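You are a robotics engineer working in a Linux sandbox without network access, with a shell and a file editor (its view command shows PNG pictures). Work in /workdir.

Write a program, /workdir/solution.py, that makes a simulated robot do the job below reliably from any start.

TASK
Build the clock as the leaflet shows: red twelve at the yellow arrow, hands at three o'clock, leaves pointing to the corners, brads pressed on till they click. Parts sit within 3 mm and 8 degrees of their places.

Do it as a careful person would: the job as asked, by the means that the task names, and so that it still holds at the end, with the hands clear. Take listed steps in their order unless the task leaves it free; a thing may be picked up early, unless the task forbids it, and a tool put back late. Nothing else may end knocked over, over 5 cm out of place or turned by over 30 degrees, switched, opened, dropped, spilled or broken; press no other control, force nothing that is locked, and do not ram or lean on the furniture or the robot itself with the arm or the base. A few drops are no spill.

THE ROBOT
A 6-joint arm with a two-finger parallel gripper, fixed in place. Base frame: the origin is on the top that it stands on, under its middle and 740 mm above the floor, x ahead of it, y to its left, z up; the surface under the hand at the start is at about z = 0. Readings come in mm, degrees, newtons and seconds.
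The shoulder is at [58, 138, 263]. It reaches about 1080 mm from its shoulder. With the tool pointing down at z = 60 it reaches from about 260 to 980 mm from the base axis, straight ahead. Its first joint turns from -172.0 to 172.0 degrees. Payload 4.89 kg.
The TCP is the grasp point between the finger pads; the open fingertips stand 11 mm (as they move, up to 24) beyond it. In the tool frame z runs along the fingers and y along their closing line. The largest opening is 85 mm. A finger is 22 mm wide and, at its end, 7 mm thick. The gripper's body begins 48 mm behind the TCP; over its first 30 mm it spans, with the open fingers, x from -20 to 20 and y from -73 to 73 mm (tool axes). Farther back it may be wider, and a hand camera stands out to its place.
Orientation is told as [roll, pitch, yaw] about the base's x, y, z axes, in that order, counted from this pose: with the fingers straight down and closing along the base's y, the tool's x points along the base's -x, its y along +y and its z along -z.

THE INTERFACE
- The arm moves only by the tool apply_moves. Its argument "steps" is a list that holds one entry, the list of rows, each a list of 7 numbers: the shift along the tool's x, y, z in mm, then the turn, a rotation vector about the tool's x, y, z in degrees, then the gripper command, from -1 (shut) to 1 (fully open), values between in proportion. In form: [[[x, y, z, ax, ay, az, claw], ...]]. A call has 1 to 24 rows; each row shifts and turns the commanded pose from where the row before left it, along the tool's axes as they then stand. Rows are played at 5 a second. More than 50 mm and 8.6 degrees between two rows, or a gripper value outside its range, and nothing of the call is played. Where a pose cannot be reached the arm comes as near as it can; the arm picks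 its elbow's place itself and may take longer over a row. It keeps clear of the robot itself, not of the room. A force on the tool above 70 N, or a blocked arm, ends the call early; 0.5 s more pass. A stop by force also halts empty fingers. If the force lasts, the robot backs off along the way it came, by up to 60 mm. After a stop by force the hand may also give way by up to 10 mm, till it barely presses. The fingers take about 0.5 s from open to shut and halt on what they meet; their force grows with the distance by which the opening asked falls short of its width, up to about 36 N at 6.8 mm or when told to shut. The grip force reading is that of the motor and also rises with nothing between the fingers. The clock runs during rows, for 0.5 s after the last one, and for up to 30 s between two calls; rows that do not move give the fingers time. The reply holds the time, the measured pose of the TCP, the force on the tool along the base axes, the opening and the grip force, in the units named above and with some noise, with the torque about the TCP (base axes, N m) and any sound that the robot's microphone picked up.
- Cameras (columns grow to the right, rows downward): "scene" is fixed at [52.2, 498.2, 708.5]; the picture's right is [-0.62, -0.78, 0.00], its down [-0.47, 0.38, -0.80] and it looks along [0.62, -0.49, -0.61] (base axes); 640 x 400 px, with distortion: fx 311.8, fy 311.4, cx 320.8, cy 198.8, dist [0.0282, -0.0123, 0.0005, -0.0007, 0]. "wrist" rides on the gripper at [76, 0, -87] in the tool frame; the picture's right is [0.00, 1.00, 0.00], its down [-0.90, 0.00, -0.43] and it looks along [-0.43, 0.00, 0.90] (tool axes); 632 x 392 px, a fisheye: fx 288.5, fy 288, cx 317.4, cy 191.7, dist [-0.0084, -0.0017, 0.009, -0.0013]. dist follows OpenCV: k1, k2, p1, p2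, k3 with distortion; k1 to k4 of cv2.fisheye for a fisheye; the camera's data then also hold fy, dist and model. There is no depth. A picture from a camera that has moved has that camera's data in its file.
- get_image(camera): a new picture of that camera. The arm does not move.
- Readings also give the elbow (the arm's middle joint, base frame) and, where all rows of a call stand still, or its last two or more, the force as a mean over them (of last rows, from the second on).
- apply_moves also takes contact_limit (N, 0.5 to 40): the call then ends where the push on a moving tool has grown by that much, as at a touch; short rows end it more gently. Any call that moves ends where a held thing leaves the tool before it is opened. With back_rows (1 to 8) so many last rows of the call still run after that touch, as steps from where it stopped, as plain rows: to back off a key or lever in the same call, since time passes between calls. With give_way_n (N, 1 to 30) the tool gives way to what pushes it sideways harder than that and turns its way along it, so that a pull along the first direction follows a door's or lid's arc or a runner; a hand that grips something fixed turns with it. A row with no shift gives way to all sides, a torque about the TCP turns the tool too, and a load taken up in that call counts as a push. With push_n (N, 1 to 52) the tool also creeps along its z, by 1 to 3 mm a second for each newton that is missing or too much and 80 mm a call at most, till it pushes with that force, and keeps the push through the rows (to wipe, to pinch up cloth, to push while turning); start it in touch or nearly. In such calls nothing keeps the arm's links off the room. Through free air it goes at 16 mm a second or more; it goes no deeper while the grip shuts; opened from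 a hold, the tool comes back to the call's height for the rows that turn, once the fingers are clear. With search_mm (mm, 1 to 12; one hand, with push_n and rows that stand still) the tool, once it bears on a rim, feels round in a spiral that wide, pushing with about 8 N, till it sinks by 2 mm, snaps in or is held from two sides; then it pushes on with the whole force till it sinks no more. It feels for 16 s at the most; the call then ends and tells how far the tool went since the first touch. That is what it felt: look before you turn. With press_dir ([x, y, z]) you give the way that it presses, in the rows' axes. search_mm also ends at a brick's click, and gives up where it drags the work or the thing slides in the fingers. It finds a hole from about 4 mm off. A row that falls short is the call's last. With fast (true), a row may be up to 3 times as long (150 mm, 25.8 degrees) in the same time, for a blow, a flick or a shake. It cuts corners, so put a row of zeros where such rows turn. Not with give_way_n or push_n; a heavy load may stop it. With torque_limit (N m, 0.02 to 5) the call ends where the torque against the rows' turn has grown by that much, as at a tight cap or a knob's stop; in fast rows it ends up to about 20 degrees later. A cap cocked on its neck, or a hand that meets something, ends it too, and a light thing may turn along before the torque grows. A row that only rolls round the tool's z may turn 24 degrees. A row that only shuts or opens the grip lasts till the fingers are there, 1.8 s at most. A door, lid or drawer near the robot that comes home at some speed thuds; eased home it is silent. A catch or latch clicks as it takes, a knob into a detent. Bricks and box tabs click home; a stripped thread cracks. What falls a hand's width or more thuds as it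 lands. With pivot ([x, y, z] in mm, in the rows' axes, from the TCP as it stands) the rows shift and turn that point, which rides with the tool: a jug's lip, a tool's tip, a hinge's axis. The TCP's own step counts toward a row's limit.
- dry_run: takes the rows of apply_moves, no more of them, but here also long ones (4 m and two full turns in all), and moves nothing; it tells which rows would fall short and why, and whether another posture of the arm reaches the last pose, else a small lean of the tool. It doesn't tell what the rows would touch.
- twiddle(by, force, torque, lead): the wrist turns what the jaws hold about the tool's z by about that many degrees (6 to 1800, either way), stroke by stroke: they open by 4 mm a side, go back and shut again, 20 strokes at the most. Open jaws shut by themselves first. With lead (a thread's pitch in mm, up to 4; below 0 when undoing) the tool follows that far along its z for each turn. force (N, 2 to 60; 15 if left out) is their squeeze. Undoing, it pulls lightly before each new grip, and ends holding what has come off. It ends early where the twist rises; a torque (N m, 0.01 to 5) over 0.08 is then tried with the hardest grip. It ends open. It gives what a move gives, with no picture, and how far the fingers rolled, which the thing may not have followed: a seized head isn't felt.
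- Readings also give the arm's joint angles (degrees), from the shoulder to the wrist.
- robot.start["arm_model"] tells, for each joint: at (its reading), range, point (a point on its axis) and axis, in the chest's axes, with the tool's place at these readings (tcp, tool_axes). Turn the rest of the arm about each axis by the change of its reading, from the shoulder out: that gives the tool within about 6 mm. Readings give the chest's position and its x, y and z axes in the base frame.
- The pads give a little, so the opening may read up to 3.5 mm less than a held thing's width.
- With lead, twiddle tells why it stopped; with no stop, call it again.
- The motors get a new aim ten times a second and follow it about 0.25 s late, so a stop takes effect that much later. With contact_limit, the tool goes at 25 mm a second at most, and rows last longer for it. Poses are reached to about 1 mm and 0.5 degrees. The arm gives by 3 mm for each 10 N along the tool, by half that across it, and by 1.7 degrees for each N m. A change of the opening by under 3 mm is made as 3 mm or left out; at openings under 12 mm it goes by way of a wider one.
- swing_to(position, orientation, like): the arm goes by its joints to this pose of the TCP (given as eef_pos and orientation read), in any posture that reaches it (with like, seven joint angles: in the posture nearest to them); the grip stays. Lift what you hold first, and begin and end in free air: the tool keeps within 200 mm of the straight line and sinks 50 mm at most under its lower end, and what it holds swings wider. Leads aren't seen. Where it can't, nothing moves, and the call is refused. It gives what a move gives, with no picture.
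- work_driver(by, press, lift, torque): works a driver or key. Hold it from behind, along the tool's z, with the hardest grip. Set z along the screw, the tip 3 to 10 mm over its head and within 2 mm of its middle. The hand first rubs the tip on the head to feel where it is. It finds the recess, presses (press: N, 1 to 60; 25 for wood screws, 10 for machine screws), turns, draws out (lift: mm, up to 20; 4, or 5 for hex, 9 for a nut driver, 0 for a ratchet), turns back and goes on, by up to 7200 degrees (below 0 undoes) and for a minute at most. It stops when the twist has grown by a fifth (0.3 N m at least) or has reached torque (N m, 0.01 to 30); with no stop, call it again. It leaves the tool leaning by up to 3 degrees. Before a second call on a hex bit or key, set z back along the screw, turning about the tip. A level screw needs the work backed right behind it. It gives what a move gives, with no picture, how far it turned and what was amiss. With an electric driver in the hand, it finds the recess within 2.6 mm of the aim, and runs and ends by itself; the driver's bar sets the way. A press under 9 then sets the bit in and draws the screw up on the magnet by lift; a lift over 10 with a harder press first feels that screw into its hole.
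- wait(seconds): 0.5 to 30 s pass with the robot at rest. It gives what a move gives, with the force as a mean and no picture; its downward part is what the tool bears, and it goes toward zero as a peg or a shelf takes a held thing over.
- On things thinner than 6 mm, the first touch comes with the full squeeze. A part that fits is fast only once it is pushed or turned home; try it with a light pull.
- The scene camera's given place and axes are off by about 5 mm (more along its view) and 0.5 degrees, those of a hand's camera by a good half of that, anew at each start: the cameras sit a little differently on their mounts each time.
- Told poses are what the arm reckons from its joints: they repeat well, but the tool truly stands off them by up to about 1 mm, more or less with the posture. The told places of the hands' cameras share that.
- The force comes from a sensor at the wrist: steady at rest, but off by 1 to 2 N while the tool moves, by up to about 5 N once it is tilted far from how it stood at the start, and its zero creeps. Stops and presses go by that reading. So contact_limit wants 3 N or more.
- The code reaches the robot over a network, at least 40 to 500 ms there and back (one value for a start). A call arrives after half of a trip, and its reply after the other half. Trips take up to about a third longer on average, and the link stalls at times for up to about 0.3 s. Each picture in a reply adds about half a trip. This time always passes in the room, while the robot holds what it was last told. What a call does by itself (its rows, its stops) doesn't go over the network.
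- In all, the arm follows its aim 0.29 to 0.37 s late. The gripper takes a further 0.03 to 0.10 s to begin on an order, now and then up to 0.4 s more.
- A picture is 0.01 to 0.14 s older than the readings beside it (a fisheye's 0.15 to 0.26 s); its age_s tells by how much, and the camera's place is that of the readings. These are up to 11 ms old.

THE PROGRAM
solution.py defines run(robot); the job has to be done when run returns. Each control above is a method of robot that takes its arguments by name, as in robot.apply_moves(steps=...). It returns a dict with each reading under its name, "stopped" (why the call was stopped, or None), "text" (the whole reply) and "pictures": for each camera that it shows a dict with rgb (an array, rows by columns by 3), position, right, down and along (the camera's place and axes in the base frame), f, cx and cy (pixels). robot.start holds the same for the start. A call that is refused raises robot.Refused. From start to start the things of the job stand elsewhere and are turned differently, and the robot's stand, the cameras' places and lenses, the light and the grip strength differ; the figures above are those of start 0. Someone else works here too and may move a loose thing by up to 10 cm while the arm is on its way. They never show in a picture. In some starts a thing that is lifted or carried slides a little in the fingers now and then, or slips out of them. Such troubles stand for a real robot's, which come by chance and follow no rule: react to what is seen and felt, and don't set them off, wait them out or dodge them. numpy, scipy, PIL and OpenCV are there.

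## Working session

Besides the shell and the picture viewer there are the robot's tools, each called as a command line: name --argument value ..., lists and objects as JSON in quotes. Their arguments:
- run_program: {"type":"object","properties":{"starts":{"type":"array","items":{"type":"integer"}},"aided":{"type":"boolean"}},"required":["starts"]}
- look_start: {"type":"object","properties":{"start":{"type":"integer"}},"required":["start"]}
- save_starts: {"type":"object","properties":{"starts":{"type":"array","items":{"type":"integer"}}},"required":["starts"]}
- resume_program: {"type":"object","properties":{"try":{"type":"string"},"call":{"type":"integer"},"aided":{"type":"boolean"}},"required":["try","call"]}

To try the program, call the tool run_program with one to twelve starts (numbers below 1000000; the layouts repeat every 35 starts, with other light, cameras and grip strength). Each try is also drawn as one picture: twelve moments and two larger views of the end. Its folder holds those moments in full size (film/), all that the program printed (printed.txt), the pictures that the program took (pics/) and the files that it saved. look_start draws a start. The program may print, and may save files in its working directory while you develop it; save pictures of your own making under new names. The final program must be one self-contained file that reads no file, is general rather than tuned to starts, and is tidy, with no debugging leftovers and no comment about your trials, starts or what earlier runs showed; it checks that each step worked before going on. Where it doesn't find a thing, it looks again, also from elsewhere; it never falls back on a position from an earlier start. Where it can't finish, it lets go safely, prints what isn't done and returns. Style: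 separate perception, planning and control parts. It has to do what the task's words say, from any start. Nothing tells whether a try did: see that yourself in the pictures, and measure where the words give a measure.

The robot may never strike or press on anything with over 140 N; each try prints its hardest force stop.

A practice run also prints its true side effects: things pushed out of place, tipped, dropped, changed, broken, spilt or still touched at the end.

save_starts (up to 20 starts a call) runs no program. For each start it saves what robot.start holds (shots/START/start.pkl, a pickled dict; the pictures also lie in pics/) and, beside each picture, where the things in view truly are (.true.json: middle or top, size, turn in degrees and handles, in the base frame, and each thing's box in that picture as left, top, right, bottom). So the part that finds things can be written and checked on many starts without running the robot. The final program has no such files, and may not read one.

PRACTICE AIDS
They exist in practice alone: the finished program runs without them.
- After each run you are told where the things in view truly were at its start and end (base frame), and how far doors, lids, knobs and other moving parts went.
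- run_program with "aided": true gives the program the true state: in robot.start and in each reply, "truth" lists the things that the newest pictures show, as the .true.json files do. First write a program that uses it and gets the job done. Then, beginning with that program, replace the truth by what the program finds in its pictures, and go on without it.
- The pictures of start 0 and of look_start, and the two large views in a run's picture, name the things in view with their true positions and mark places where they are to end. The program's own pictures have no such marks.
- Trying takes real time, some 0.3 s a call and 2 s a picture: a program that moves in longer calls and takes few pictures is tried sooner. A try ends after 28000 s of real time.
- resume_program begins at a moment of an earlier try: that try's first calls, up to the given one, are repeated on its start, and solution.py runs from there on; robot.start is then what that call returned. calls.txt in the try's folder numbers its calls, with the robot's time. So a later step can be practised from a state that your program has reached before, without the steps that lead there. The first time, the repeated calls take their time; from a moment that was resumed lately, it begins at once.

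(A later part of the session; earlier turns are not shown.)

```bash
cd /workdir && ls && wc -l src/* && cat build.sh mk.py && cat dev_run.py && cat dev_hooks.py
```

```text
build.sh
cal1.py
crop.py
data.py
dev_collect.py
dev_fan.py
dev_head.py
dev_hooks.py
dev_orbit.py
dev_run.py
dev_state.py
dev_state_io.py
dev_x.py
e1.py
e2.py
e3.py
e4.py
e5.py
ed.py
eng.py
geo.py
lg.py
lib.py
lib_old.py
mini.py
miss.py
mk.py
pics
runs
shots
sl.py
solution.py
src
src_v24
src_v26
src_v27
src_v28
src_v29
start0
synth.py
t.py
t1.py
t2.py
t3.py
t4.py
t5.py
t6.py
t_a.py
t_b.py
t_c.py
t_fl.py
t_fl2.py
t_fl3.py
t_g.py
t_h.py
t_mc.py
t_o.py
t_pl.py
t_plan.py
t_r.py
t_ring.py
t_s.py
t_survey.py
tl.py
v
   223 src/a_geometry.py
    43 src/b_hand.py
   223 src/c_parts.py
   405 src/d_sight.py
   425 src/e_scene.py
    71 src/g_kinematics.py
   224 src/h_space.py
   295 src/i_grasps.py
   129 src/k_arm.py
   151 src/m_scout.py
   394 src/n_builder.py
    11 src/z_run.py
  2594 total
#!/bin/bash
# usage: build.sh [extra dev file]   -> solution.py
cd /workdir
python3 - "$@" <<'P'
import glob,sys
parts=[open(f).read().strip('\n') for f in sorted(glob.glob('src/[a-z]_*.py'))]
lib='\n\n\n'.join(parts)+'\n'
open('lib.py','w').write(lib)
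open('solution.py','w').write(lib+''.join('\n\n'+open(f).read() for f in sys.argv[1:]))
P
# mk.py dev_file [run checkpoint [call]]
import sys,subprocess,pickle,base64
files=['dev_hooks.py']
if len(sys.argv)>2:
    C,_=pickle.load(open(f'runs/{sys.argv[2]}/ck.pkl','rb')); n=int(sys.argv[3])
    open('dev_state.py','w').write('STATE=%r\n'%base64.b64encode(pickle.dumps((int(sys.argv[-1]),C[n]))).decode()); files.append('dev_state.py')
subprocess.run(['./build.sh',*files,sys.argv[1]])
_fill,_audit=Builder.fill,Builder.audit
def fill(self,seat):
    self.arm.play(self.arm.still(1)); checkpoint(seat.name,self.scene,self.arm); return _fill(self,seat)
def audit(self):
    self.arm.play(self.arm.still(1)); checkpoint('audit',self.scene,self.arm); r=_audit(self)
    if r: print('audit',[p.seat.name for p in r])
    return r
Builder.fill,Builder.audit=fill,audit
def run(robot):
    robot,arm,P,S=setup(robot); scout=Scout(arm,P,S); B=Builder(scout)
    try:
        if S.plaque is None: scout.find_workplace()
        B.build(); print('BUILT')
    except Trouble as t: print('FAILED',t)
    finally:
        arm.play(arm.still(1)); checkpoint('end',S,arm)
    B.withdraw()
import pickle, base64, time
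np.set_printoptions(suppress=True, linewidth=170, precision=2)
class Dev:
    calls=0; views=[]; start=None; verbose=False; truth=None
LOG=open('log.txt','w',buffering=1)
_print=print
def print(*a): _print(*a); _print(*a,file=LOG)
def log(*a): _print(*a,file=LOG)
def note(*a): log('   ',Dev.calls,*[round(float(x),2) if isinstance(x,(float,np.floating)) else tuple(round(float(y),2) if isinstance(y,(float,np.floating)) else y for y in x) if isinstance(x,tuple) else {k:v for k,v in x.items() if k not in BORING} if isinstance(x,dict) else x for x in a])
BORING=('stopped','text','time_s','eef_pos','orientation','force','ft_torque','opening','finger_force','joint angles','elbow','chest position','chest axes','pictures','truth','mean force','stops so far',"joints allow a turn about the tool's z of")
class Counted:
    def __init__(self, robot):
        self._r=robot; self.start=robot.start; self.Refused=robot.Refused
    def __getattr__(self, name):
        f=getattr(self._r,name)
        def call(**k):
            Dev.calls+=1; r=f(**k)
            if r.get('truth'): Dev.truth=r['truth']['things'] if isinstance(r['truth'],dict) else r['truth']
            if name=='dry_run':
                if 'would fall short' in r: log('   #%d dry'%Dev.calls,r['would fall short'][:110])
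            elif name!='get_image':
                extra={a:str(b)[:150] for a,b in r.items() if a not in BORING and 'as much as was asked' not in str(b)}
                if Dev.verbose or extra:
                    log('   #%d'%Dev.calls,{a:b for a,b in k.items() if a not in('steps','press_dir')} or '',r['eef_pos'],'F',r['force'],'op',r['opening'],r['finger_force'],extra or r['stopped'] or '')
            return r
        return call
_picture=Arm.picture
def picture(self,camera):
    v=_picture(self,camera); Dev.views.append((Dev.calls,v.tool,v.opening)); v.number=Dev.calls; return v
Arm.picture=picture
def dump_scene(S):
    return dict(plaque=S.plaque,mat=S.mat,leaflet=S.leaflet,racks=S.racks,seat=S.camera.seat,chroma=S.camera.mat_chroma,
        parts=[(p.kind.name,p.pose,p.quality,p.seat and p.seat.name) for p in S.parts])
def load_scene(d,S):
    S.plaque,S.mat,S.leaflet,S.racks,S.camera.seat,S.camera.mat_chroma=(d[k] for k in ('plaque','mat','leaflet','racks','seat','chroma'))
    KK={k.name:k for k in KINDS}; SS={s.name:s for s in SEATS}; S.parts=[]
    for n,p,q,s in d['parts']:
        S.parts.append(Part(KK[n],p,q)); S.parts[-1].seat=SS.get(s)
    return S
CKS={}
def checkpoint(name,S,arm):
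    CKS[Dev.calls]=dict(dump_scene(S),name=name,claw=arm.claw,start={k:Dev.start[k] for k in ('arm_model','chest position','chest axes')})
    pickle.dump((CKS,Dev.views),open('ck.pkl','wb')); log('== #%d %s t=%.0f cpu=%.0f'%(Dev.calls,name,arm.reply['time_s'],time.process_time()))
def setup(robot):
    robot=Counted(robot); arm=Arm(robot); S=Scene(); Dev.start=robot.start
    if 'STATE' in globals():
        Dev.calls,d=pickle.loads(base64.b64decode(STATE)); load_scene(d,S); Dev.start=d['start']; arm.claw=d['claw']
    return robot,arm,Planner(Kinematics(Dev.start)),S
TN={'dial ring':'cream','hour hand':'short','minute hand':'long','bobbin':'wooden','brad':'silver','leaf sprig':'green'}
def truth(kind,placed,tool=None):
    if not Dev.truth: return ''
    w=kind.name.split(); c=apply(placed,(kind.corners.min(0)+kind.corners.max(0))/2)
    T=[t for t in Dev.truth if t['name'].split()[0]==TN.get(kind.name,w[0])]
    if not T: return 'T:none'
    t=min(T,key=lambda t:np.linalg.norm(t['centre']-c)); d=t['centre']-c
    if tool is not None: d=d@tool[:3,:3]
    return 'T:%s yaw%+.1f tilt %d/%.0f'%(d.round(1),0 if kind.is_round and kind is not RING else wrap(t['yaw']-heading(placed[:3,0])),t['tilt'],angle(placed[:3,2],Z))
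```

```bash
cd /workdir && cat src/e_scene.py
```

```text
SURE, LIKELY, FAINT = 0.85, 0.6, 0.3    # the quality of a fit


class Part:
    """A part that has been found; seat is the place on the plaque that it has taken, if any."""

    def __init__(self, kind, placed, quality):
        self.kind, self.pose, self.quality, self.seat = kind, placed, quality, None
        self.close_views, self.failed, self.troubles, self.doubted = [], [], 0, False

    @property
    def middle(self):
        return apply(self.pose, self.kind.middle)

    @property
    def tilt(self):
        return angle(self.pose[:3, 2], Z)

    @property
    def solid(self):
        return apply(self.pose, self.kind.solid)

    def covers(self, point, margin):
        """Whether the part's outline from above, widened by the margin, holds the point."""
        outline = cv2.convexHull(apply(self.pose, self.kind.corners)[:, :2].astype(np.float32))
        inside = cv2.pointPolygonTest(outline, tuple(map(float, point[:2])), True)
        return inside > -margin and (self.kind is not RING or inside < 18.5 + margin)


class Scene:
    """Where everything stands, as far as the pictures have shown."""

    BORDER = np.array([125, 125])

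    def __init__(self):
        self.camera = Camera()
        self.plaque = self.mat = self.leaflet = None
        self.racks, self.parts = [], []

    def furniture(self):
        """Triangles of all that is neither a part nor flat."""
        pieces = [stand_triangles()]
        if self.plaque is not None:
            pieces += [apply(self.plaque, piece) for piece in PLAQUE_SOLID]
        if self.leaflet is not None:
            pieces.append(apply(self.leaflet, LEAFLET.triangles))
        pieces += [apply(T, rack_solid(half)) for T, half in zip(self.racks, RACK_HALVES)]
        return np.concatenate(pieces)

    def screens(self, point, but=None, within=75):
        """Triangles of what may hide things near the point."""
        return [self.furniture()] + [
            part.solid for part in self.parts if part is not but
            and np.linalg.norm(part.middle - point) < within + part.kind.radius]

    def floor_at(self, points):
        """The height of the table, mat, rack or plaque under each point."""
        points = np.atleast_2d(points)
        floor = np.zeros(len(points))
        for T, half in [(self.mat, MAT_HALF), *zip(self.racks, RACK_HALVES), (self.plaque, PLAQUE_HALF)]:
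            floor[(np.abs(apply(invert(T), points)[:, :2]) < half).all(axis=1)] = T[2, 3]
        return floor

    def floors_round(self, point, reach):
        floors = self.floor_at(point + box_points((-reach, -reach, 0), (reach, reach, 0), reach / 3))
        return floors.min(), floors.max()

    def heap_round(self, point, reach, but=None):
        """The height of the highest part within reach of the point, on which another may lie."""
        return max((part.solid[..., 2].max() for part in self.parts
                    if part is not but and part.covers(point, reach)), default=0)

    def on_workplace(self, points):
        return (np.abs(apply(invert(self.mat), points)[:, :2]) < MAT_HALF + self.BORDER).all(axis=1)

    def missing(self):
        """How many parts of each kind are still to be found."""
        counts = {kind: sum(seat.kind is kind for seat in SEATS)
                  - sum(part.kind is kind for part in self.parts) for kind in KINDS}
        return {kind: count for kind, count in counts.items() if count > 0}

    def move_plaque(self, placed):
        for part in self.parts:
            if part.seat is not None:
                part.pose = placed @ invert(self.plaque) @ part.pose
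        self.plaque = placed

    # ---- the workplace ---------------------------------------------------------------

    def find_plaque(self, views):
        """Looks for the plaque all over the table."""
        plan = Plan((450, 0), 600, 2.5, MAT_TOP + PLAQUE_THICKNESS)
        guesses = plan.best_places(plan.mosaic(views, [], 1.5), PLAQUE, range(0, 360, 4), 4)
        fits = [settle(PLAQUE, views, guess @ pose(rotation=turn(Z, half_turn)),
                       [9, 9, 5, 0, 0, 3], (8, 5, 3, 2))
                for guess in guesses for half_turn in (0, 180)]
        fits = [(T, score) for T, score in fits if score > 0.35 and arrow_shows(views, T)]
        if fits:
            self.move_plaque(max(fits, key=lambda fit: fit[1])[0])
        return bool(fits)

    def find_mat(self, views):
        """Takes the mat's colour from round the plaque, then finds the mat and the leaflet."""
        margin = box_points((-170, -130, -PLAQUE_THICKNESS), (170, 130, -PLAQUE_THICKNESS), 8)
        margin = apply(self.plaque, margin[(np.abs(margin[:, :2]) > (150, 115)).any(axis=1)])
        chroma = np.concatenate([sampled(view.layer("chroma"), view.project(margin)[None])[0][
            view.shows(margin), :2] for view in views])
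        crowd = (np.linalg.norm(chroma[:, None] - chroma[::4], axis=2) < 0.03).sum(axis=0)
        near = np.linalg.norm(chroma - chroma[::4][crowd.argmax()], axis=1) < 0.04
        self.camera.mat_chroma = np.median(chroma[near], axis=0)
        plan = Plan(self.plaque[:2, 3], 620, 4, MAT_TOP)
        guess = plan.best_places(plan.mosaic(views, ["mat"], 1.5), MAT, range(0, 180, 2), 1)[0]
        if guess[:3, 1] @ guess[:3, 3] < 0:
            guess = guess @ pose(rotation=turn(Z, 180))
        self.mat, score = settle(MAT, views, guess, [9, 9, 0, 0, 0, 3], (10, 6, 4, 2), ["mat"],
                                 [self.furniture()])
        fits = [settle(LEAFLET, views, self.mat @ pose((x, MAT_HALF[1] + 10, -MAT_TOP)),
                       [15, 15, 0, 0, 0, 2], (15, 10, 6, 3), ["white"], [self.furniture()])
                for x in range(-200, 201, 40)]
        self.leaflet, leaflet_score = max(fits, key=lambda fit: fit[1])
        return score > 0.2 and leaflet_score > 0.2

    def calibrate(self, views):
        """Fits the plaque's pose and the camera's seat on the hand together."""
        def place(values, view):
            return invert(view.told @ nudged(np.eye(4), values[6:])) @ nudged(self.plaque, values)

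        values, score = align(PLAQUE, views, place, [8, 8, 8, 0.05, 0.05, 2, 4, 4, 4, 0.5, 0.5, 0.5],
                              (7, 5, 4, 2.5, 1.5, 1, 0.5, 0.3, 0.3))
        self.camera.seat, self.plaque = nudged(np.eye(4), values[6:]), nudged(self.plaque, values)
        return score > 0.4

    def find_racks(self, views):
        """Refines the mat and the leaflet in closer pictures, and finds the racks on the mat."""
        self.racks, screens = [], [self.furniture()]
        self.mat = settle(MAT, views, self.mat, [9, 9, 0, 0, 0, 1], (6, 4, 2, 1, 0.5), ["mat"],
                          screens)[0]
        self.leaflet = settle(LEAFLET, views, self.leaflet, [8, 8, 0, 0, 0, 1], (6, 4, 2, 1),
                              ["white"], [stand_triangles()])[0]
        plan = Plan(self.mat[:2, 3], 460, 2, MAT_TOP + RACK_HEIGHT)
        fields = plan.mosaic(views, ["wood"], 1.5) * np.float32((0.3, 0.3, 1, 1))
        taken = [(self.plaque, PLAQUE_HALF)]
        fields *= (np.abs(apply(invert(self.mat), plan.points)[..., :2]) < MAT_HALF).all(axis=2)[..., None]
        for shape, half in zip(RACKS, RACK_HALVES):
            for T, size in taken:
                fields[(np.abs(apply(invert(T), plan.points)[..., :2]) < np.add(size, 10)).all(axis=2)] = 0
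            guess = plan.best_places(fields, shape, range(0, 180, 3), 1)[0]
            self.racks.append(settle(shape, views, guess, [9, 9, 0, 0, 0, 3], (4, 2, 1, 0.5),
                                     ["wood"], screens)[0])
            taken.append((self.racks[-1], half))

    # ---- the parts -------------------------------------------------------------------

    def hints(self, kinds, views):
        """For each kind, places where the pictures suggest such a part, the most striking first."""
        found, templates, furniture = {kind: [] for kind in kinds}, {}, self.furniture()
        colours = sorted({kind.colours[0] for kind in kinds})
        for view in views:
            reach = min(view.eye[2] - 14, 300)
            plan = Plan(view.eye + reach * view.pose[:3, :3] @ unit((0, -0.25, 1)), reach, 1.25, 14)
            fields = plan.fields(view, colours, 1.3)
            view.forget()
            for kind in kinds:
                if kind not in templates:
                    templates[kind] = hint_template(plan, kind)
                own = 2 + 2 * colours.index(kind.colours[0])
                scores, points = plan.peaks(
                    plan.match(fields[..., [0, 1, own, own + 1]], templates[kind]), 10, 0.04)
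                if len(points):
                    points = self.landing(view.eye, points)
                    good = (self.on_workplace(points) & (angle(points - view.eye, -Z) < 50)
                            & ~hidden_behind(furniture, view.eye, points + 3 * Z))
                    if not kind.has_stem:
                        scores = np.where(points[:, 2] > MAT_TOP + 12, 0.5, 1) * scores
                    found[kind] += zip(scores[good], points[good])
        places = {kind: [] for kind in kinds}
        for kind in kinds:
            for _, point in sorted(found[kind], key=lambda peak: -peak[0]):
                if all(np.linalg.norm(point - other) > 12 for other in places[kind]):
                    places[kind].append(point)
        return places

    def landing(self, eye, points):
        """Where the lines of sight through the points first come a part's height above a floor."""
        result = points.copy()
        for floor in (0, MAT_TOP, MAT_TOP + RACK_HEIGHT, self.plaque[2, 3]):
            there = eye + (points - eye) * ((floor + 9 - eye[2]) / (points[:, 2:] - eye[2]))
            landed = self.floor_at(there) > floor - 1
            result[landed] = there[landed]
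        return result

    def fit(self, kind, views, centre, reach, but=None):
        """The part that best explains the pictures within reach of the centre, or None."""
        screens = self.screens(centre, but)
        views = [view for view in views if view.shows(centre)[0]
                 and not hidden_behind(screens[0], view.eye, centre[None] + 4 * Z)[0]]
        if not views:
            return None
        views = sorted(views, key=lambda view: np.linalg.norm(view.eye - centre))[:3]
        low, high = self.floors_round(centre, kind.radius + reach / 2)
        floors = (min(low, high - STEM) if high > MAT_TOP + 1 else low,
                  max(high, self.heap_round(centre, kind.radius / 2, but)))
        rotations = all_rotations(kind)
        tilts = angle(rotations[:, :, 2], Z)
        parts = [self.judge(kind, views, guess, screens)
                 for group, count in ((tilts < 1, 2), (tilts > 179, 1), (tilts < 181, 4))
                 for guess in search(kind, views, centre, reach, rotations[group], floors, count)]
        return max(parts, key=lambda part: part.quality)

    def refit(self, part, views, reach):
        """A known part as the pictures show it now, or None; if in doubt, it is sought more widely."""
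        kind, others = part.kind, [other for other in self.parts if other is not part]
        fits = [self.fit(kind, views, part.middle, reach, part)]
        if fits[0] is None or fits[0].quality < SURE:
            near = [hint for hint in self.hints([kind], views)[kind]
                    if np.linalg.norm(hint - part.middle) < 80 and not claimed(hint, others)]
            fits += [self.fit(kind, views, hint, 11, part) for hint in near[:4]]
        return first(best_apart(filter(None, fits), others))

    def judge(self, kind, views, guess, screens):
        """The part near the guess: level if that fits as well, and rated by pictures and footing."""
        placed, score = refine(kind, views, guess, [3, 3, 3, 12, 12, 12], 2.5, screens)
        middle, tilt = apply(placed, kind.middle), angle(placed[:3, 2], Z)
        if tilt < 14 or angle(guess[:3, 2], Z) < 1:
            level = pose(middle, turn_onto(placed[:3, 2], Z) @ placed[:3, :3]) @ pose(-kind.middle)
            level, level_score = refine(kind, views, level, [2, 2, 2, 0, 0, 0 if kind.is_round else 8],
                                        1.6, screens)
            low, high = self.floors_round(middle, 0.7 * kind.radius)
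            if level_score > score * (0.8 if low == high or kind.has_stem else 0.96):
                placed, score = level, level_score + 0.06
        doubt = np.clip(0.03 * (abs(self.gap_under(kind, placed)) - 3), 0, 0.25)
        # Wood on the wooden table shows by its edges alone.
        colour = 2.5 * score - 1.2 if kind is BOBBIN else overlap(kind, views, placed)
        placed, marked = turned_to_twelve(views, placed) if kind is RING else (placed, True)
        return Part(kind, placed, min(score + colour - doubt, np.inf if marked else LIKELY - 0.1))

    def gap_under(self, kind, placed):
        """How far a part in this pose hovers above the floor; a stem may stand in a hole."""
        corners = apply(placed, kind.corners)
        floors = self.floor_at(corners)
        in_hole = (kind.corners[:, 2] < -1) & (floors > MAT_TOP + 1)
        return np.min((corners[:, 2] - floors)[~in_hole])

    def measure(self, part, view):
        """Refines a loose part's pose from a close picture; False if it doesn't lie as was thought."""
        screens, kind = self.screens(part.middle, part), part.kind
        seen = self.judge(kind, [view], part.pose, screens)
        if seen.quality > LIKELY and part.close_views:
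            seen = self.judge(kind, part.close_views + [view], part.pose, screens)
        note("measure", seen.quality, seen.middle - part.middle, misturn(kind, seen.pose, part.pose))
        if seen.quality < LIKELY or np.linalg.norm(turn_between(seen.pose, part.pose)) > 6:
            return False
        if seen.tilt < 0.1:
            gap = self.gap_under(kind, part.pose)
            guess = pose(part.pose[:3, 3] - gap * Z * (abs(gap) < 2), seen.pose[:3, :3])
            seen.pose = refine(kind, [view], guess, [2, 2, 0, 0, 0, 0 if kind.is_round else 6],
                               2.5, screens)[0]
        else:
            gap, sight = self.gap_under(kind, seen.pose), seen.middle - view.eye
            way = sight / sight[2] if angle(sight, -Z) < 55 else Z
            note("gap", gap)
            seen.pose = shifted(seen.pose, -gap * (0 < gap < 3) * way)
        part.pose = seen.pose
        return True

    def in_hand(self, kind, view, grasp, width, wary):
        """The grasp as the picture shows it, or None if the part is not where the jaws took it.

        A sprig rolls and narrows in the jaws, any part may have slid down in them, and a stem
        that shows is found by its own outline."""
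        tool, taken = view.tool, view.tool @ invert(grasp)
        frame = pose(apply(tool, (fingertip(width) - 5) * Z), turn(Z, heading(tool[:3, 1]) - 90))
        aside, spin = 1 if kind.is_soft else 0.1, 0 if kind.is_round else 6
        ahead, up = (1, 0) if angle(frame[:3, 3] - view.eye, -Z) < 60 else (0, 1.5)

        def squash(placed):
            extent = min(width, np.ptp(apply(placed, kind.shape.vertices) @ tool[:3, 1]))
            narrowed = min(1, view.opening / extent) if kind.is_soft else 1
            return tool @ np.diag([1, narrowed, 1, 1]) @ invert(tool)

        def best(guesses, freedom):
            return max((refine(kind, [view], guess, freedom, 1.6, (), frame, squash(guess))
                        for guess in guesses), key=lambda fit: fit[1])

        rolls = np.sign(grasp[0, 1] * grasp[1, 1]) * np.arange(0, 28 if kind.is_soft else 1, 9)
        placed, score = best(taken @ turns_about(3.5 * Y, rolls), [ahead, aside, up, 0, 0, spin])
        turned = pose(taken[:3, 3], placed[:3, :3])
        slid, slid_score = best([shifted(turned, -drop * Z) for drop in (0, 3, 6)],
                                [0.3 * ahead, aside, 2, 0, 4, spin])
        note("in hand", score, slid_score, (placed - taken)[:3, 3] @ frame[:3, :3], turn_between(taken, placed)[2], (slid - taken)[:3, 3] @ frame[:3, :3], turn_between(taken, slid) @ (frame[:3, :3].T @ taken[:3, :3]).T)
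        if slid_score > (1.15 if wary else 1.5) * score + 0.02:
            placed, score = slid, slid_score
        if kind.has_stem and not stem_hidden(kind, grasp[None])[0]:
            end, drawn = apply(placed, -STEM * Z), squash(placed)
            seen, match = stem_end(view, drawn @ placed)
            ray = apply(np.linalg.inv(drawn), seen) - view.eye
            weighted = ray * (1, 1, 8 if ahead else 1)
            seen = view.eye + ray * (weighted @ (end - view.eye)) / (weighted @ ray)
            note("stem", match, (seen - end) @ frame[:3, :3])
            placed = shifted(placed, (seen - end) * (match > 0.88))
        if kind is RING:
            placed = turned_to_twelve([view], placed)[0]
        return invert(placed) @ tool if score > 0.15 else None

    def on_seat(self, part, seat, views):
        """The part as it sits on the axis of a seat, at whatever height and however turned."""
        kind, home = part.kind, self.plaque @ seat.pose
        screens = self.screens(home[:3, 3], part)

        def fitted(rotation):
            guesses = [pose(home[:3, 3] + height * Z, rotation)
                       for height in np.arange(0, seat.entry + 3, 3)]
            fits = [refine(kind, views, guess, [0.4, 0.4, 2, 0, 0, 0 if kind.is_round else 8], 1.6,
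                           screens, pose(guess[:3, 3])) for guess in guesses]
            return [Part(kind, placed, score + overlap(kind, views, placed)) for placed, score in fits]

        fits = fitted(turn_onto(part.pose[:3, 2], Z) @ part.pose[:3, :3])
        if not kind.is_round and len(views) > 1 and max(fit.quality for fit in fits) < SURE:
            foot = home[2, 3] + kind.corners[:, 2].min()
            for guess in search(kind, views, home[:3, 3], 10, spins(range(0, 360, 6))[:, :3, :3],
                                (foot, foot), 2):
                fits += fitted(guess[:3, :3])
        seen = max(fits, key=lambda fit: fit.quality)
        if kind is RING:
            placed, score = refine(kind, views, seen.pose, [2, 2, 2, 3, 3, 0], 4, screens)
            seen = Part(kind, turned_to_twelve(views, placed)[0], score + overlap(kind, views, placed))
        note("on seat", seen.quality, (seen.pose - home)[:3, 3], turn_between(home, seen.pose))
        return seen

    def is_home(self, part, seat):
        """Whether the part is all the way down in the seat, however it is turned there."""
        off = (part.pose - self.plaque @ seat.pose)[:3, 3]
        if part.kind is BOBBIN and part.tilt > 90:
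            off += 2 * apply(pose(rotation=part.pose[:3, :3]), BOBBIN.middle)
        tilt = min(part.tilt, 180 - part.tilt) if part.kind is BOBBIN else part.tilt
        return (np.linalg.norm(off[:2]) < 2.2 and tilt < 4
                and -3 < off[2] < (1.6 if part.kind is RING else 2.4))

    def askew(self, part, seat):
        """By how much a part in a seat is turned from the way that it has to point."""
        return 0.0 if seat.any_turn else turn_between(self.plaque @ seat.pose, part.pose)[2]

    def sits(self, part, seat):
        return self.is_home(part, seat) and abs(self.askew(part, seat)) < 6.5

    def follow_plaque(self, views, screens=()):
        """Brings the plaque's pose up to date; False if it isn't about where it was.

        A small shift that shows only faintly is taken over in part."""
        screens = [*screens, *(part.solid for part in self.parts if part.seat is not None)]
        placed, score = settle(PLAQUE, views, self.plaque, [3, 3, 0.3, 0, 0, 1],
                               (4, 2.5, 1.5, 1, 0.5, 0.3), (), screens)
        note("plaque", score, (placed - self.plaque)[:3, 3])
        if score > 0.3:
            trust = 1 if distance(placed, self.plaque) > 3 else np.clip((score - 0.35) / 0.3, 0.2, 1)
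            self.move_plaque(blend(self.plaque, placed, trust))
        return score > 0.3

    def find_parts(self, wanted, views):
        """Adds at most so many parts of each kind to the known ones; gives the doubtful fits."""
        doubtful = []
        for kind, hints in self.hints(list(wanted), views).items():
            fits, tries = [], wanted[kind] + (16 if kind in (BOBBIN, BRAD) or len(wanted) < 4 else 5)
            for hint in hints:
                sure = best_apart([fit for fit in fits if fit.quality > SURE], self.parts)
                if not tries or len(sure) >= wanted[kind]:
                    break
                if not claimed(hint, self.parts + sure):
                    tries -= 1
                    fits += filter(None, [self.fit(kind, views, hint, 11)])
            fits = best_apart(fits, self.parts)
            self.parts += [fit for fit in fits[:wanted[kind]] if fit.quality > SURE]
            doubtful += [fit for fit in fits[:wanted[kind] + 2] if FAINT < fit.quality <= SURE]
        for view in views:
            view.forget()
        return sorted(doubtful, key=lambda fit: -fit.quality)


def claimed(point, parts):
    """Whether the point lies in or under one of the parts."""
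    return any(part.covers(point, 1) and part.middle[2] > point[2] - 14 for part in parts)


def best_apart(fits, known):
    """The fits, best first, without those that lie in a better one or in a known part."""
    chosen = []
    for fit in sorted(fits, key=lambda fit: -fit.quality):
        if not claimed(fit.middle, known + chosen):
            chosen.append(fit)
    return chosen


def hint_template(plan, kind):
    """A part from above, turned every way; only parts of dull colours are sought by their edges."""
    shape = kind.shape if kind.spot is None else Shape([rod(kind.spot, 0, 1)])
    template = plan.template(shape, range(0, 360, 10), kind.middle * (kind.spot is None))
    template[..., :2] *= 1.0 if kind in (BOBBIN, BRAD) else 0.15
    return template


def arrow_shows(views, plaque):
    """Whether there is something yellow where the plaque in this pose has its arrow."""
    arrow = apply(plaque, [ARROW])
    return any(sampled(view.layer("chroma"), view.project(arrow)[None])[0, 0, 1] > 0.5
               for view in views if view.shows(arrow)[0])


def turned_to_twelve(views, ring):
    """The ring's pose with its y toward the red twelve if that shows, and whether it does."""
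    around = np.radians(np.arange(360.0))
    band = apply(ring, np.arange(46, 60, 0.5)[:, None, None] * np.stack(
        [np.cos(around), np.sin(around), 0 * around], axis=1) + 8 * Z)
    redness, looks = np.zeros(360), np.full(360, 1e-3)
    for view in views:
        pixels = view.project(band)
        shown = sampled(view.layer("open"), pixels).min(axis=0) > 0.9
        if shown.any():
            red = sampled(view.layer("chroma"), pixels)[..., 0].mean(axis=0)
            redness += shown * (red - np.median(red[shown]))
            looks += shown
    redness = ndimage.gaussian_filter1d(redness / looks, 4, mode="wrap")
    twelve = redness.argmax()
    if redness[twelve] < 0.1 or np.take(looks, range(twelve - 10, twelve + 11), mode="wrap").min() < 1:
        return ring, False
    return ring @ pose(rotation=turn(Z, twelve - 90)), True
```

```bash
cd /workdir && cat src/n_builder.py src/z_run.py
```

```text
# ======================================================================================
# The job: taking each part to its seat, and checking it there.
# ======================================================================================

class Hold:
    """A part in the jaws: the tool's pose in its frame, its width there, and the opening under
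    which the jaws can no longer have it as they took it."""

    def __init__(self, part, grasp, width, least):
        self.part, self.grasp, self.width, self.least = part, grasp, width, least


class Builder:
    """Builds the clock seat by seat; what goes wrong in a step is looked at and tried again."""

    TRIES = 16
    ASIDES = (0, 0, 1.8, -1.8, 3.4, -3.4)
    PUSHES, PRESSES = (4, 7, 10, 10, 10), (15, 28, 40, 52)
    BACK = pose(-GraspPlanner.APPROACH * Z)

    def __init__(self, scout):
        self.scout, self.arm, self.scene = scout, scout.arm, scout.scene
        self.grasps, self.hold = GraspPlanner(scout.planner), None

    def vacant(self):
        return [seat for seat in SEATS if all(part.seat is not seat for part in self.scene.parts)]

    def build(self):
        """Fills the seats in order, then puts right whatever the last look finds amiss."""
        for _ in range(5):
            for seat in self.vacant():
                self.fill(seat)
            amiss = self.audit()
            if not amiss:
                return
            self.put_right(amiss[0])
        raise Trouble(f"the {amiss[0].kind.name} does not sit as it should")

    def withdraw(self):
        """Sets down what the jaws may still hold, and takes the hand up and clear."""
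        arm = self.arm
        if self.hold is not None:
            with contextlib.suppress(Trouble):
                self.set_down(self.hold)
        arm.lift(max(0, 120 - arm.tool[2, 3]))
        arm.set_opening(WIDEST)

    def fill(self, seat):
        """Puts a part into the seat, trying again in other ways if that doesn't work."""
        for _ in range(self.TRIES):
            part = self.scout.find(seat)
            if part is None:
                raise Trouble(f"no loose {seat.kind.name} is to be found")
            try:
                if self.put_in(part, seat):
                    part.seat = seat
                    return
            except Trouble as trouble:
                part.troubles += 1
                print(f"{seat.name}: {trouble}")
        raise Trouble(f"the {seat.name} could not be put in place")

    def put_in(self, part, seat):
        """Takes the part to its seat, or a step toward that; True once it sits there."""
        scene, clicks = self.scene, self.arm.clicks
        if not scene.sits(part, seat):
            transfer = self.plan(part, seat) if len(part.failed) < 3 else None
            if transfer is None:
                self.rearrange(part)
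                return False
            self.assemble(self.take(part, transfer), seat, transfer)
        self.confirm(part, seat)
        for _ in range(2):
            if (scene.is_home(part, seat) and abs(scene.askew(part, seat)) > 4.5
                    and self.turn_round(part, seat)):
                self.confirm(part, seat)
        if part.kind is BRAD and scene.sits(part, seat) and self.arm.clicks == clicks:
            self.snap(part)
        return scene.sits(part, seat)

    def plan(self, part, seat):
        """The move into the seat; a sprig that can't go in as it belongs goes in turned at first."""
        space = map_of(self.scene, part)
        goals = (Assembling(seat, self.scene.plaque, swing)
                 for swing in (0, FREE_SWING)[:1 + (part.kind is SPRIG)])
        return first(transfer for goal in goals for transfer in self.grasps.transfers(part, goal, space))

    # ---- taking, carrying and setting down --------------------------------------------

    def grip(self, part, transfer):
        """Measures a part once more from close by, and shuts the jaws on it."""
        arm, scene, width = self.arm, self.scene, transfer.width
        space, planned = map_of(scene), part.pose @ transfer.grasp
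        note("take", part.kind.name, part.pose[:3, 3], part.tilt, "w", width, transfer.gap, "tilt", angle(planned[:3, 2], -Z), angle((transfer.goal @ transfer.grasp)[:3, 2], -Z), "tip", apply(transfer.grasp, fingertip(width) * Z), "short", transfer.short)
        self.scout.set_opening(width + 2 * transfer.gap, space)
        if not self.scout.travel(planned @ self.BACK, space):
            part.failed.append(planned)
            raise Trouble("the hand found no way to the part")
        part.doubted = not (scene.measure(part, self.scout.picture()) or part.doubted)
        if part.doubted:
            self.scout.review(part)
            raise Trouble("the part does not seem to lie as it did")
        tool = part.pose @ transfer.grasp
        note("measured", tool[:3, 3] - planned[:3, 3], turn_between(planned, tool), truth(part.kind, part.pose))
        arrived = arm.reach(tool, 5, contact_limit=4) or distance(arm.tool, tool) < 1.5
        grasp = transfer.grasp @ pose(apply(invert(tool), arm.tool[:3, 3]) * (1, 0, 1))
        if arrived:
            arm.squeeze(part.kind.squeezes(width))
        narrowest = 0.62 * width - 1 if part.kind.is_soft else width - 6
        gripped = arrived and arm.holds(narrowest) and arm.opening < width + 2
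        note("grip", arm.opening, arm.reply["finger_force"], apply(invert(tool), arm.tool[:3, 3]))
        if not gripped:
            part.failed.append(planned)
            self.let_go(width if arrived else arm.opening - 2 * GraspPlanner.RELEASE_GAP)
            self.scout.review(part)
            raise Trouble("the jaws did not close on the part as planned")
        self.hold = Hold(part, grasp, width, arm.opening - 4.5)
        return self.hold

    def take(self, part, transfer):
        """Grips a part and lifts it clear."""
        hold, corners = self.grip(part, transfer), apply(part.pose, part.kind.corners)
        self.arm.lift(10 + max(0, map_of(self.scene, part).at(corners, 3).max() - corners[:, 2].min()))
        part.close_views = []
        self.check(hold)
        return hold

    def check(self, hold):
        """If the part has left the jaws, looks for it."""
        if not self.arm.holds(hold.least):
            self.scene.parts.remove(hold.part)
            self.hold = None
            self.scout.search_near(self.arm.tool[:3, 3])
            raise Trouble("the part has slipped out of the fingers")

    def carry(self, hold, goal, space):
        """Takes the held part to a pose; False if there is no way."""
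        load = apply(invert(hold.grasp), hold.part.kind.corners)
        arrived = self.scout.travel(goal @ hold.grasp, space, 9, load)
        self.check(hold)
        return arrived

    def let_go(self, width):
        self.hold = None
        self.arm.set_opening(width + 2 * GraspPlanner.RELEASE_GAP)
        self.arm.move([self.arm.tool @ self.BACK], 12)

    def set_down(self, hold, transfer=None):
        """Sets the held part down on a free spot, and looks how it has come to lie."""
        arm, part, space = self.arm, hold.part, map_of(self.scene, hold.part)
        others = (other for goal in self.grasps.resting_places(part, self.scene.mat, space)
                  for other in self.grasps.deliveries(hold.grasp, hold.width, goal, space))
        for transfer in itertools.chain(filter(None, [transfer]), others):
            if self.carry(hold, shifted(transfer.goal, (transfer.short + 16) * Z), space):
                arm.feel_to(shifted(arm.tool, -(16 if transfer.short else 19) * Z))
                break
        else:
            arm.feel_to(shifted(arm.tool, -arm.tool[2, 3] * Z), 4)
        part.pose, part.failed = arm.tool @ invert(hold.grasp), []
        note("set down", part.pose[:3, 3], part.tilt)
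        self.let_go(hold.width)
        self.scout.review(part)

    def rearrange(self, part):
        """Gets a part that can't go straight to its seat to lie better: sets it down elsewhere,
        more nearly upright, or clears its neighbours away, or else pushes one of them aside."""
        crowd = sorted((other for other in self.scene.parts if other.seat is None
                        and other.covers(part.middle, part.kind.radius + 25)),
                       key=lambda other: distance(other.pose, part.pose))
        for move in (self.lay_better, self.shove):
            for other in crowd:
                if move(other):
                    return
        part.failed = []
        self.scout.review(part)
        raise Trouble("there is no way to grip the part")

    def lay_better(self, part):
        """Moves a part to a free spot of the mat; False if there is no grasp for that."""
        space = map_of(self.scene, part)
        transfer = len(part.failed) < 5 and first(
            transfer for goal in self.grasps.resting_places(part, self.scene.mat, space)
            for transfer in self.grasps.transfers(part, goal, space))
        if transfer:
            self.set_down(self.take(part, transfer), transfer)
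        return bool(transfer)

    def shove(self, part):
        """Pushes a part to a handier spot with the shut fingertips; False if there is no room."""
        arm, space = self.arm, map_of(self.scene)
        for start, end in itertools.islice(self.grasps.shoves(part, self.scene), 4):
            self.scout.set_opening(0, space)
            if self.scout.travel(start @ self.BACK @ self.BACK, space):
                if arm.reach(start, 5, contact_limit=4):
                    arm.feel_to(end, 4)
                    note("shove", start[:3, 3], end[:3, 3], arm.tool[:3, 3])
                    way = unit((end - start)[:3, 3])
                    part.pose = shifted(part.pose, max(0, GraspPlanner.SHOVE - distance(arm.tool, end)) * way)
                    part.failed = []
                    arm.move([shifted(arm.tool, -4 * way)])
                arm.move([arm.tool @ self.BACK @ self.BACK], 12)
                self.scout.review(part)
                return True
        return False

    # ---- seating -----------------------------------------------------------------------

    def assemble(self, hold, seat, transfer):
        """Brings the held part into its seat and lets go, or else sets it down."""
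        scene, part = self.scene, hold.part
        home = invert(scene.plaque) @ transfer.goal
        for attempt, aside in enumerate(self.ASIDES):
            home = self.line_up(hold, seat, home, attempt > 0)
            if home is None:
                break
            tool = scene.plaque @ home @ hold.grasp
            engaged = self.lower(hold, seat, shifted(tool, aside * unit(tool[:3, 0] * (1, 1, 0))))
            if engaged or not self.arm.holds(hold.least):
                part.pose = scene.plaque @ home
                return self.let_go(hold.width)
            self.arm.lift(8)
        self.set_down(hold)
        raise Trouble("the part did not go into its seat")

    def line_up(self, hold, seat, home, wary):
        """The pose on the plaque to which the held part can now be lowered, or None.

        A sprig goes in about as it has come to lie in the jaws, since the fingers have little room."""
        scene = self.scene
        for _ in range(3):
            if not self.hover(hold, seat, home, wary):
                break
            if hold.part.kind is not SPRIG:
                return home
            askew = turn_between(scene.plaque @ seat.pose, self.arm.tool @ invert(hold.grasp))[2]
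            goal = Assembling(seat, scene.plaque, 90, askew * (abs(askew) > 8))
            transfer = first(self.grasps.deliveries(hold.grasp, hold.width, goal, map_of(scene, hold.part)))
            if transfer is None:
                break
            home = invert(scene.plaque) @ transfer.goal
            note("line up", askew, turn_between(seat.pose, home)[2], transfer.short)
            if abs(turn_between(seat.pose, home)[2] - askew) < 10:
                return home
        return None

    def hover(self, hold, seat, home, wary):
        """Brings the held part over its seat, and measures both; False if that doesn't work.

        The first look is from above all posts, in case the plaque has been moved, and the plaque
        is measured only from where the camera looks down on it."""
        scene, kind = self.scene, hold.part.kind
        low, looking_down = seat.entry + 10, 115 - apply(home @ hold.grasp, CAMERA_PLACE)[2]
        arriving = distance(self.arm.tool, scene.plaque @ home @ hold.grasp) > low + 10
        high = max(low, looking_down, (62 - seat.pose[2, 3]) * arriving)
        for height in [high, low] if high > low + 8 else [low]:
            for _ in range(3):
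                if not self.carry(hold, shifted(scene.plaque @ home, height * Z), map_of(scene, hold.part)):
                    return False
                view = self.scout.picture()
                held = apply(view.tool @ invert(hold.grasp), kind.solid)
                if height < looking_down - 20 or scene.follow_plaque([view], [held]):
                    break
                self.scout.find_plaque_again()
            else:
                return False
        note("before", truth(kind, view.tool @ invert(hold.grasp), view.tool))
        grasp = scene.in_hand(kind, view, hold.grasp, hold.width, wary)
        hold.grasp = hold.grasp if grasp is None else grasp
        note("after ", truth(kind, view.tool @ invert(hold.grasp), view.tool))
        return grasp is not None

    def lower(self, hold, seat, tool):
        """Lowers the tool nearly to this pose, as the fingers allow; True if the part engages.

        A part that touches on the way is pushed harder as long as it gets on; a soft one only once
        it has entered. A stem that lands beside its hole tells how far down it reaches."""
        arm, kind = self.arm, hold.part.kind
        low = max(1.6, self.grasps.shortfalls(tool[None], hold.width, map_of(self.scene, hold.part))[0])
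        arm.reach(shifted(tool, (seat.entry + 4) * Z), 5, contact_limit=4)
        note("above", (arm.tool - tool)[:2, 3])
        height = np.inf
        for force in self.PUSHES:
            touched = arm.feel_to(shifted(arm.tool, (tool[2, 3] + low - arm.tool[2, 3]) * Z), force=force)
            before, height = height, arm.tool[2, 3] - tool[2, 3]
            note("height", height, low, arm.force)
            at_rim = touched and abs(height - seat.entry - 0.4) < 2.7
            if height < max(low + 2, seat.entry / 2) or at_rim and (kind.is_soft or height > before - 0.4):
                break
        if kind.has_stem and at_rim:
            hold.grasp = shifted(hold.grasp, (height - seat.entry + 0.4) * Z)
        return height < np.clip(low + 2, seat.entry - 7, seat.entry - 2.5)

    def confirm(self, part, seat):
        """Measures a part that should be in its seat; if it isn't there, looks for it."""
        scene, scout = self.scene, self.scout
        views = [scout.picture()]
        scene.follow_plaque(views, [part.solid])
        seen = scene.on_seat(part, seat, views)
        if seen.quality < SURE or not scene.sits(seen, seat):
            views = scout.look_round(part.middle, 135 + part.kind.radius / 2)
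            scene.follow_plaque(views, [part.solid])
            seen = scene.on_seat(part, seat, views)
        note("seated", truth(part.kind, seen.pose), truth(part.kind, scene.plaque @ seat.pose))
        if seen.quality < LIKELY:
            scout.review(part)
            raise Trouble("the part is not in its seat")
        part.pose, part.close_views, part.failed = seen.pose, views, []

    def snap(self, brad):
        """Presses a brad with the shut fingertips, harder and harder, until it clicks."""
        arm, space, clicks = self.arm, map_of(self.scene), self.arm.clicks
        top = np.array([*brad.pose[:2, 3], brad.solid[..., 2].max()])
        self.scout.set_opening(0, space)
        for swing in (0, 45, -45, 90, -90):
            tool = tool_pose(top + fingertip(0) * Z, yaw_of(arm.tool) + swing)
            if self.grasps.workable(tool[None], space, 0)[0] and self.scout.travel(shifted(tool, 10 * Z), space, 5):
                arm.feel_to(shifted(tool, -3 * Z))
                for force in self.PRESSES:
                    if arm.clicks == clicks:
                        arm.press(force)
                        note("press", force, arm.tool[2, 3] - tool[2, 3])
                arm.lift(30)
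                break
        if arm.clicks == clicks:
            raise Trouble("the brad did not click")

    # ---- the last look -----------------------------------------------------------------

    def audit(self):
        """Looks at the parts that later work may have disturbed; gives those that sit badly."""
        scene, amiss = self.scene, []
        for seats in AUDITS:
            middle = np.mean([(scene.plaque @ seat.pose)[:3, 3] for seat in seats], axis=0)
            views = self.scout.look_round(middle, 165)
            scene.follow_plaque(views)
            for part in [part for part in scene.parts if part.seat in seats]:
                seen = scene.on_seat(part, part.seat, views)
                note("audit", part.seat.name, truth(part.kind, seen.pose))
                if seen.quality > LIKELY and scene.sits(seen, part.seat):
                    part.pose = seen.pose
                else:
                    amiss.append(part)
        return amiss

    def put_right(self, part):
        """Turns a clock hand to its hour, or marks a flower or sprig to be seated anew."""
        if part.kind in (HOUR_HAND, MINUTE_HAND):
            part.pose = self.scene.on_seat(part, part.seat, self.scout.look_round(part.middle, 150)).pose
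            self.turn_round(part, part.seat)
        elif part.kind.has_stem:
            part.seat = None
            self.scout.review(part)

    def turn_round(self, part, seat):
        """Turns a part in its seat the way that it has to point; False if that can't be done."""
        if part.kind is SPRIG:
            return self.turn_sprig(part, seat)
        return part.kind is not RING and self.turn_hand(part, seat)

    def turn_sprig(self, sprig, seat):
        """Takes a sprig by its hub and turns it in its eyelet."""
        scene, space = self.scene, map_of(self.scene, sprig)
        transfer = first(self.grasps.transfers(sprig, Turning(seat, scene.plaque), space))
        if transfer is None:
            return False
        hold = self.grip(sprig, transfer)
        askew, raised = scene.askew(sprig, seat), shifted(self.arm.tool, max(1, transfer.short) * Z)
        arc = turns_about(sprig.pose[:3, 3], np.linspace(0, -askew, 2 + int(abs(askew) / 6)))
        self.arm.move(arc @ raised, 4, contact_limit=6)
        note("turned sprig", askew, transfer.short, self.arm.reply["force"])
        sprig.pose = self.arm.tool @ invert(hold.grasp)
        self.let_go(hold.width)
        return True

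    def turn_hand(self, hand, seat):
        """Takes the blade of a clock hand between the fingertips and swings it to its hour."""
        arm, space = self.arm, map_of(self.scene, hand)
        home, askew = self.scene.plaque @ seat.pose, self.scene.askew(hand, seat)
        along = max(26, hand.kind.corners[:, 1].max() - 15)
        for side in (0, 180):
            grasp = pose((0, along, fingertip(8) - 1), turn(Z, 90 + side) @ TOOL_DOWN)
            arc = home @ spins(np.linspace(askew, 0, 2 + int(abs(askew) / 6))) @ grasp
            self.scout.set_opening(24, space)
            if self.grasps.workable(arc, space, 24).all() and self.scout.travel(arc[0] @ self.BACK, space):
                if arm.reach(arc[0], 5, contact_limit=4):
                    arm.set_opening(15)
                    arm.move(arc, 4, contact_limit=6)
                    arm.reach(arc[-1])
                    arm.set_opening(4)
                    note("turned", askew, arm.opening, apply(invert(arc[-1]), arm.tool[:3, 3]))
                hand.pose = home
                self.let_go(14)
                return True
        return False
def run(robot):
    scout = Scout(Arm(robot), Planner(Kinematics(robot.start)), Scene())
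    builder = Builder(scout)
    try:
        scout.find_workplace()
        builder.build()
        print("The clock is built.")
    except (Trouble, robot.Refused) as trouble:
        left = ", ".join(seat.name for seat in builder.vacant()) or "nothing"
        print(f"Not finished: {trouble}. Still to be put in place: {left}.")
    builder.withdraw()
```

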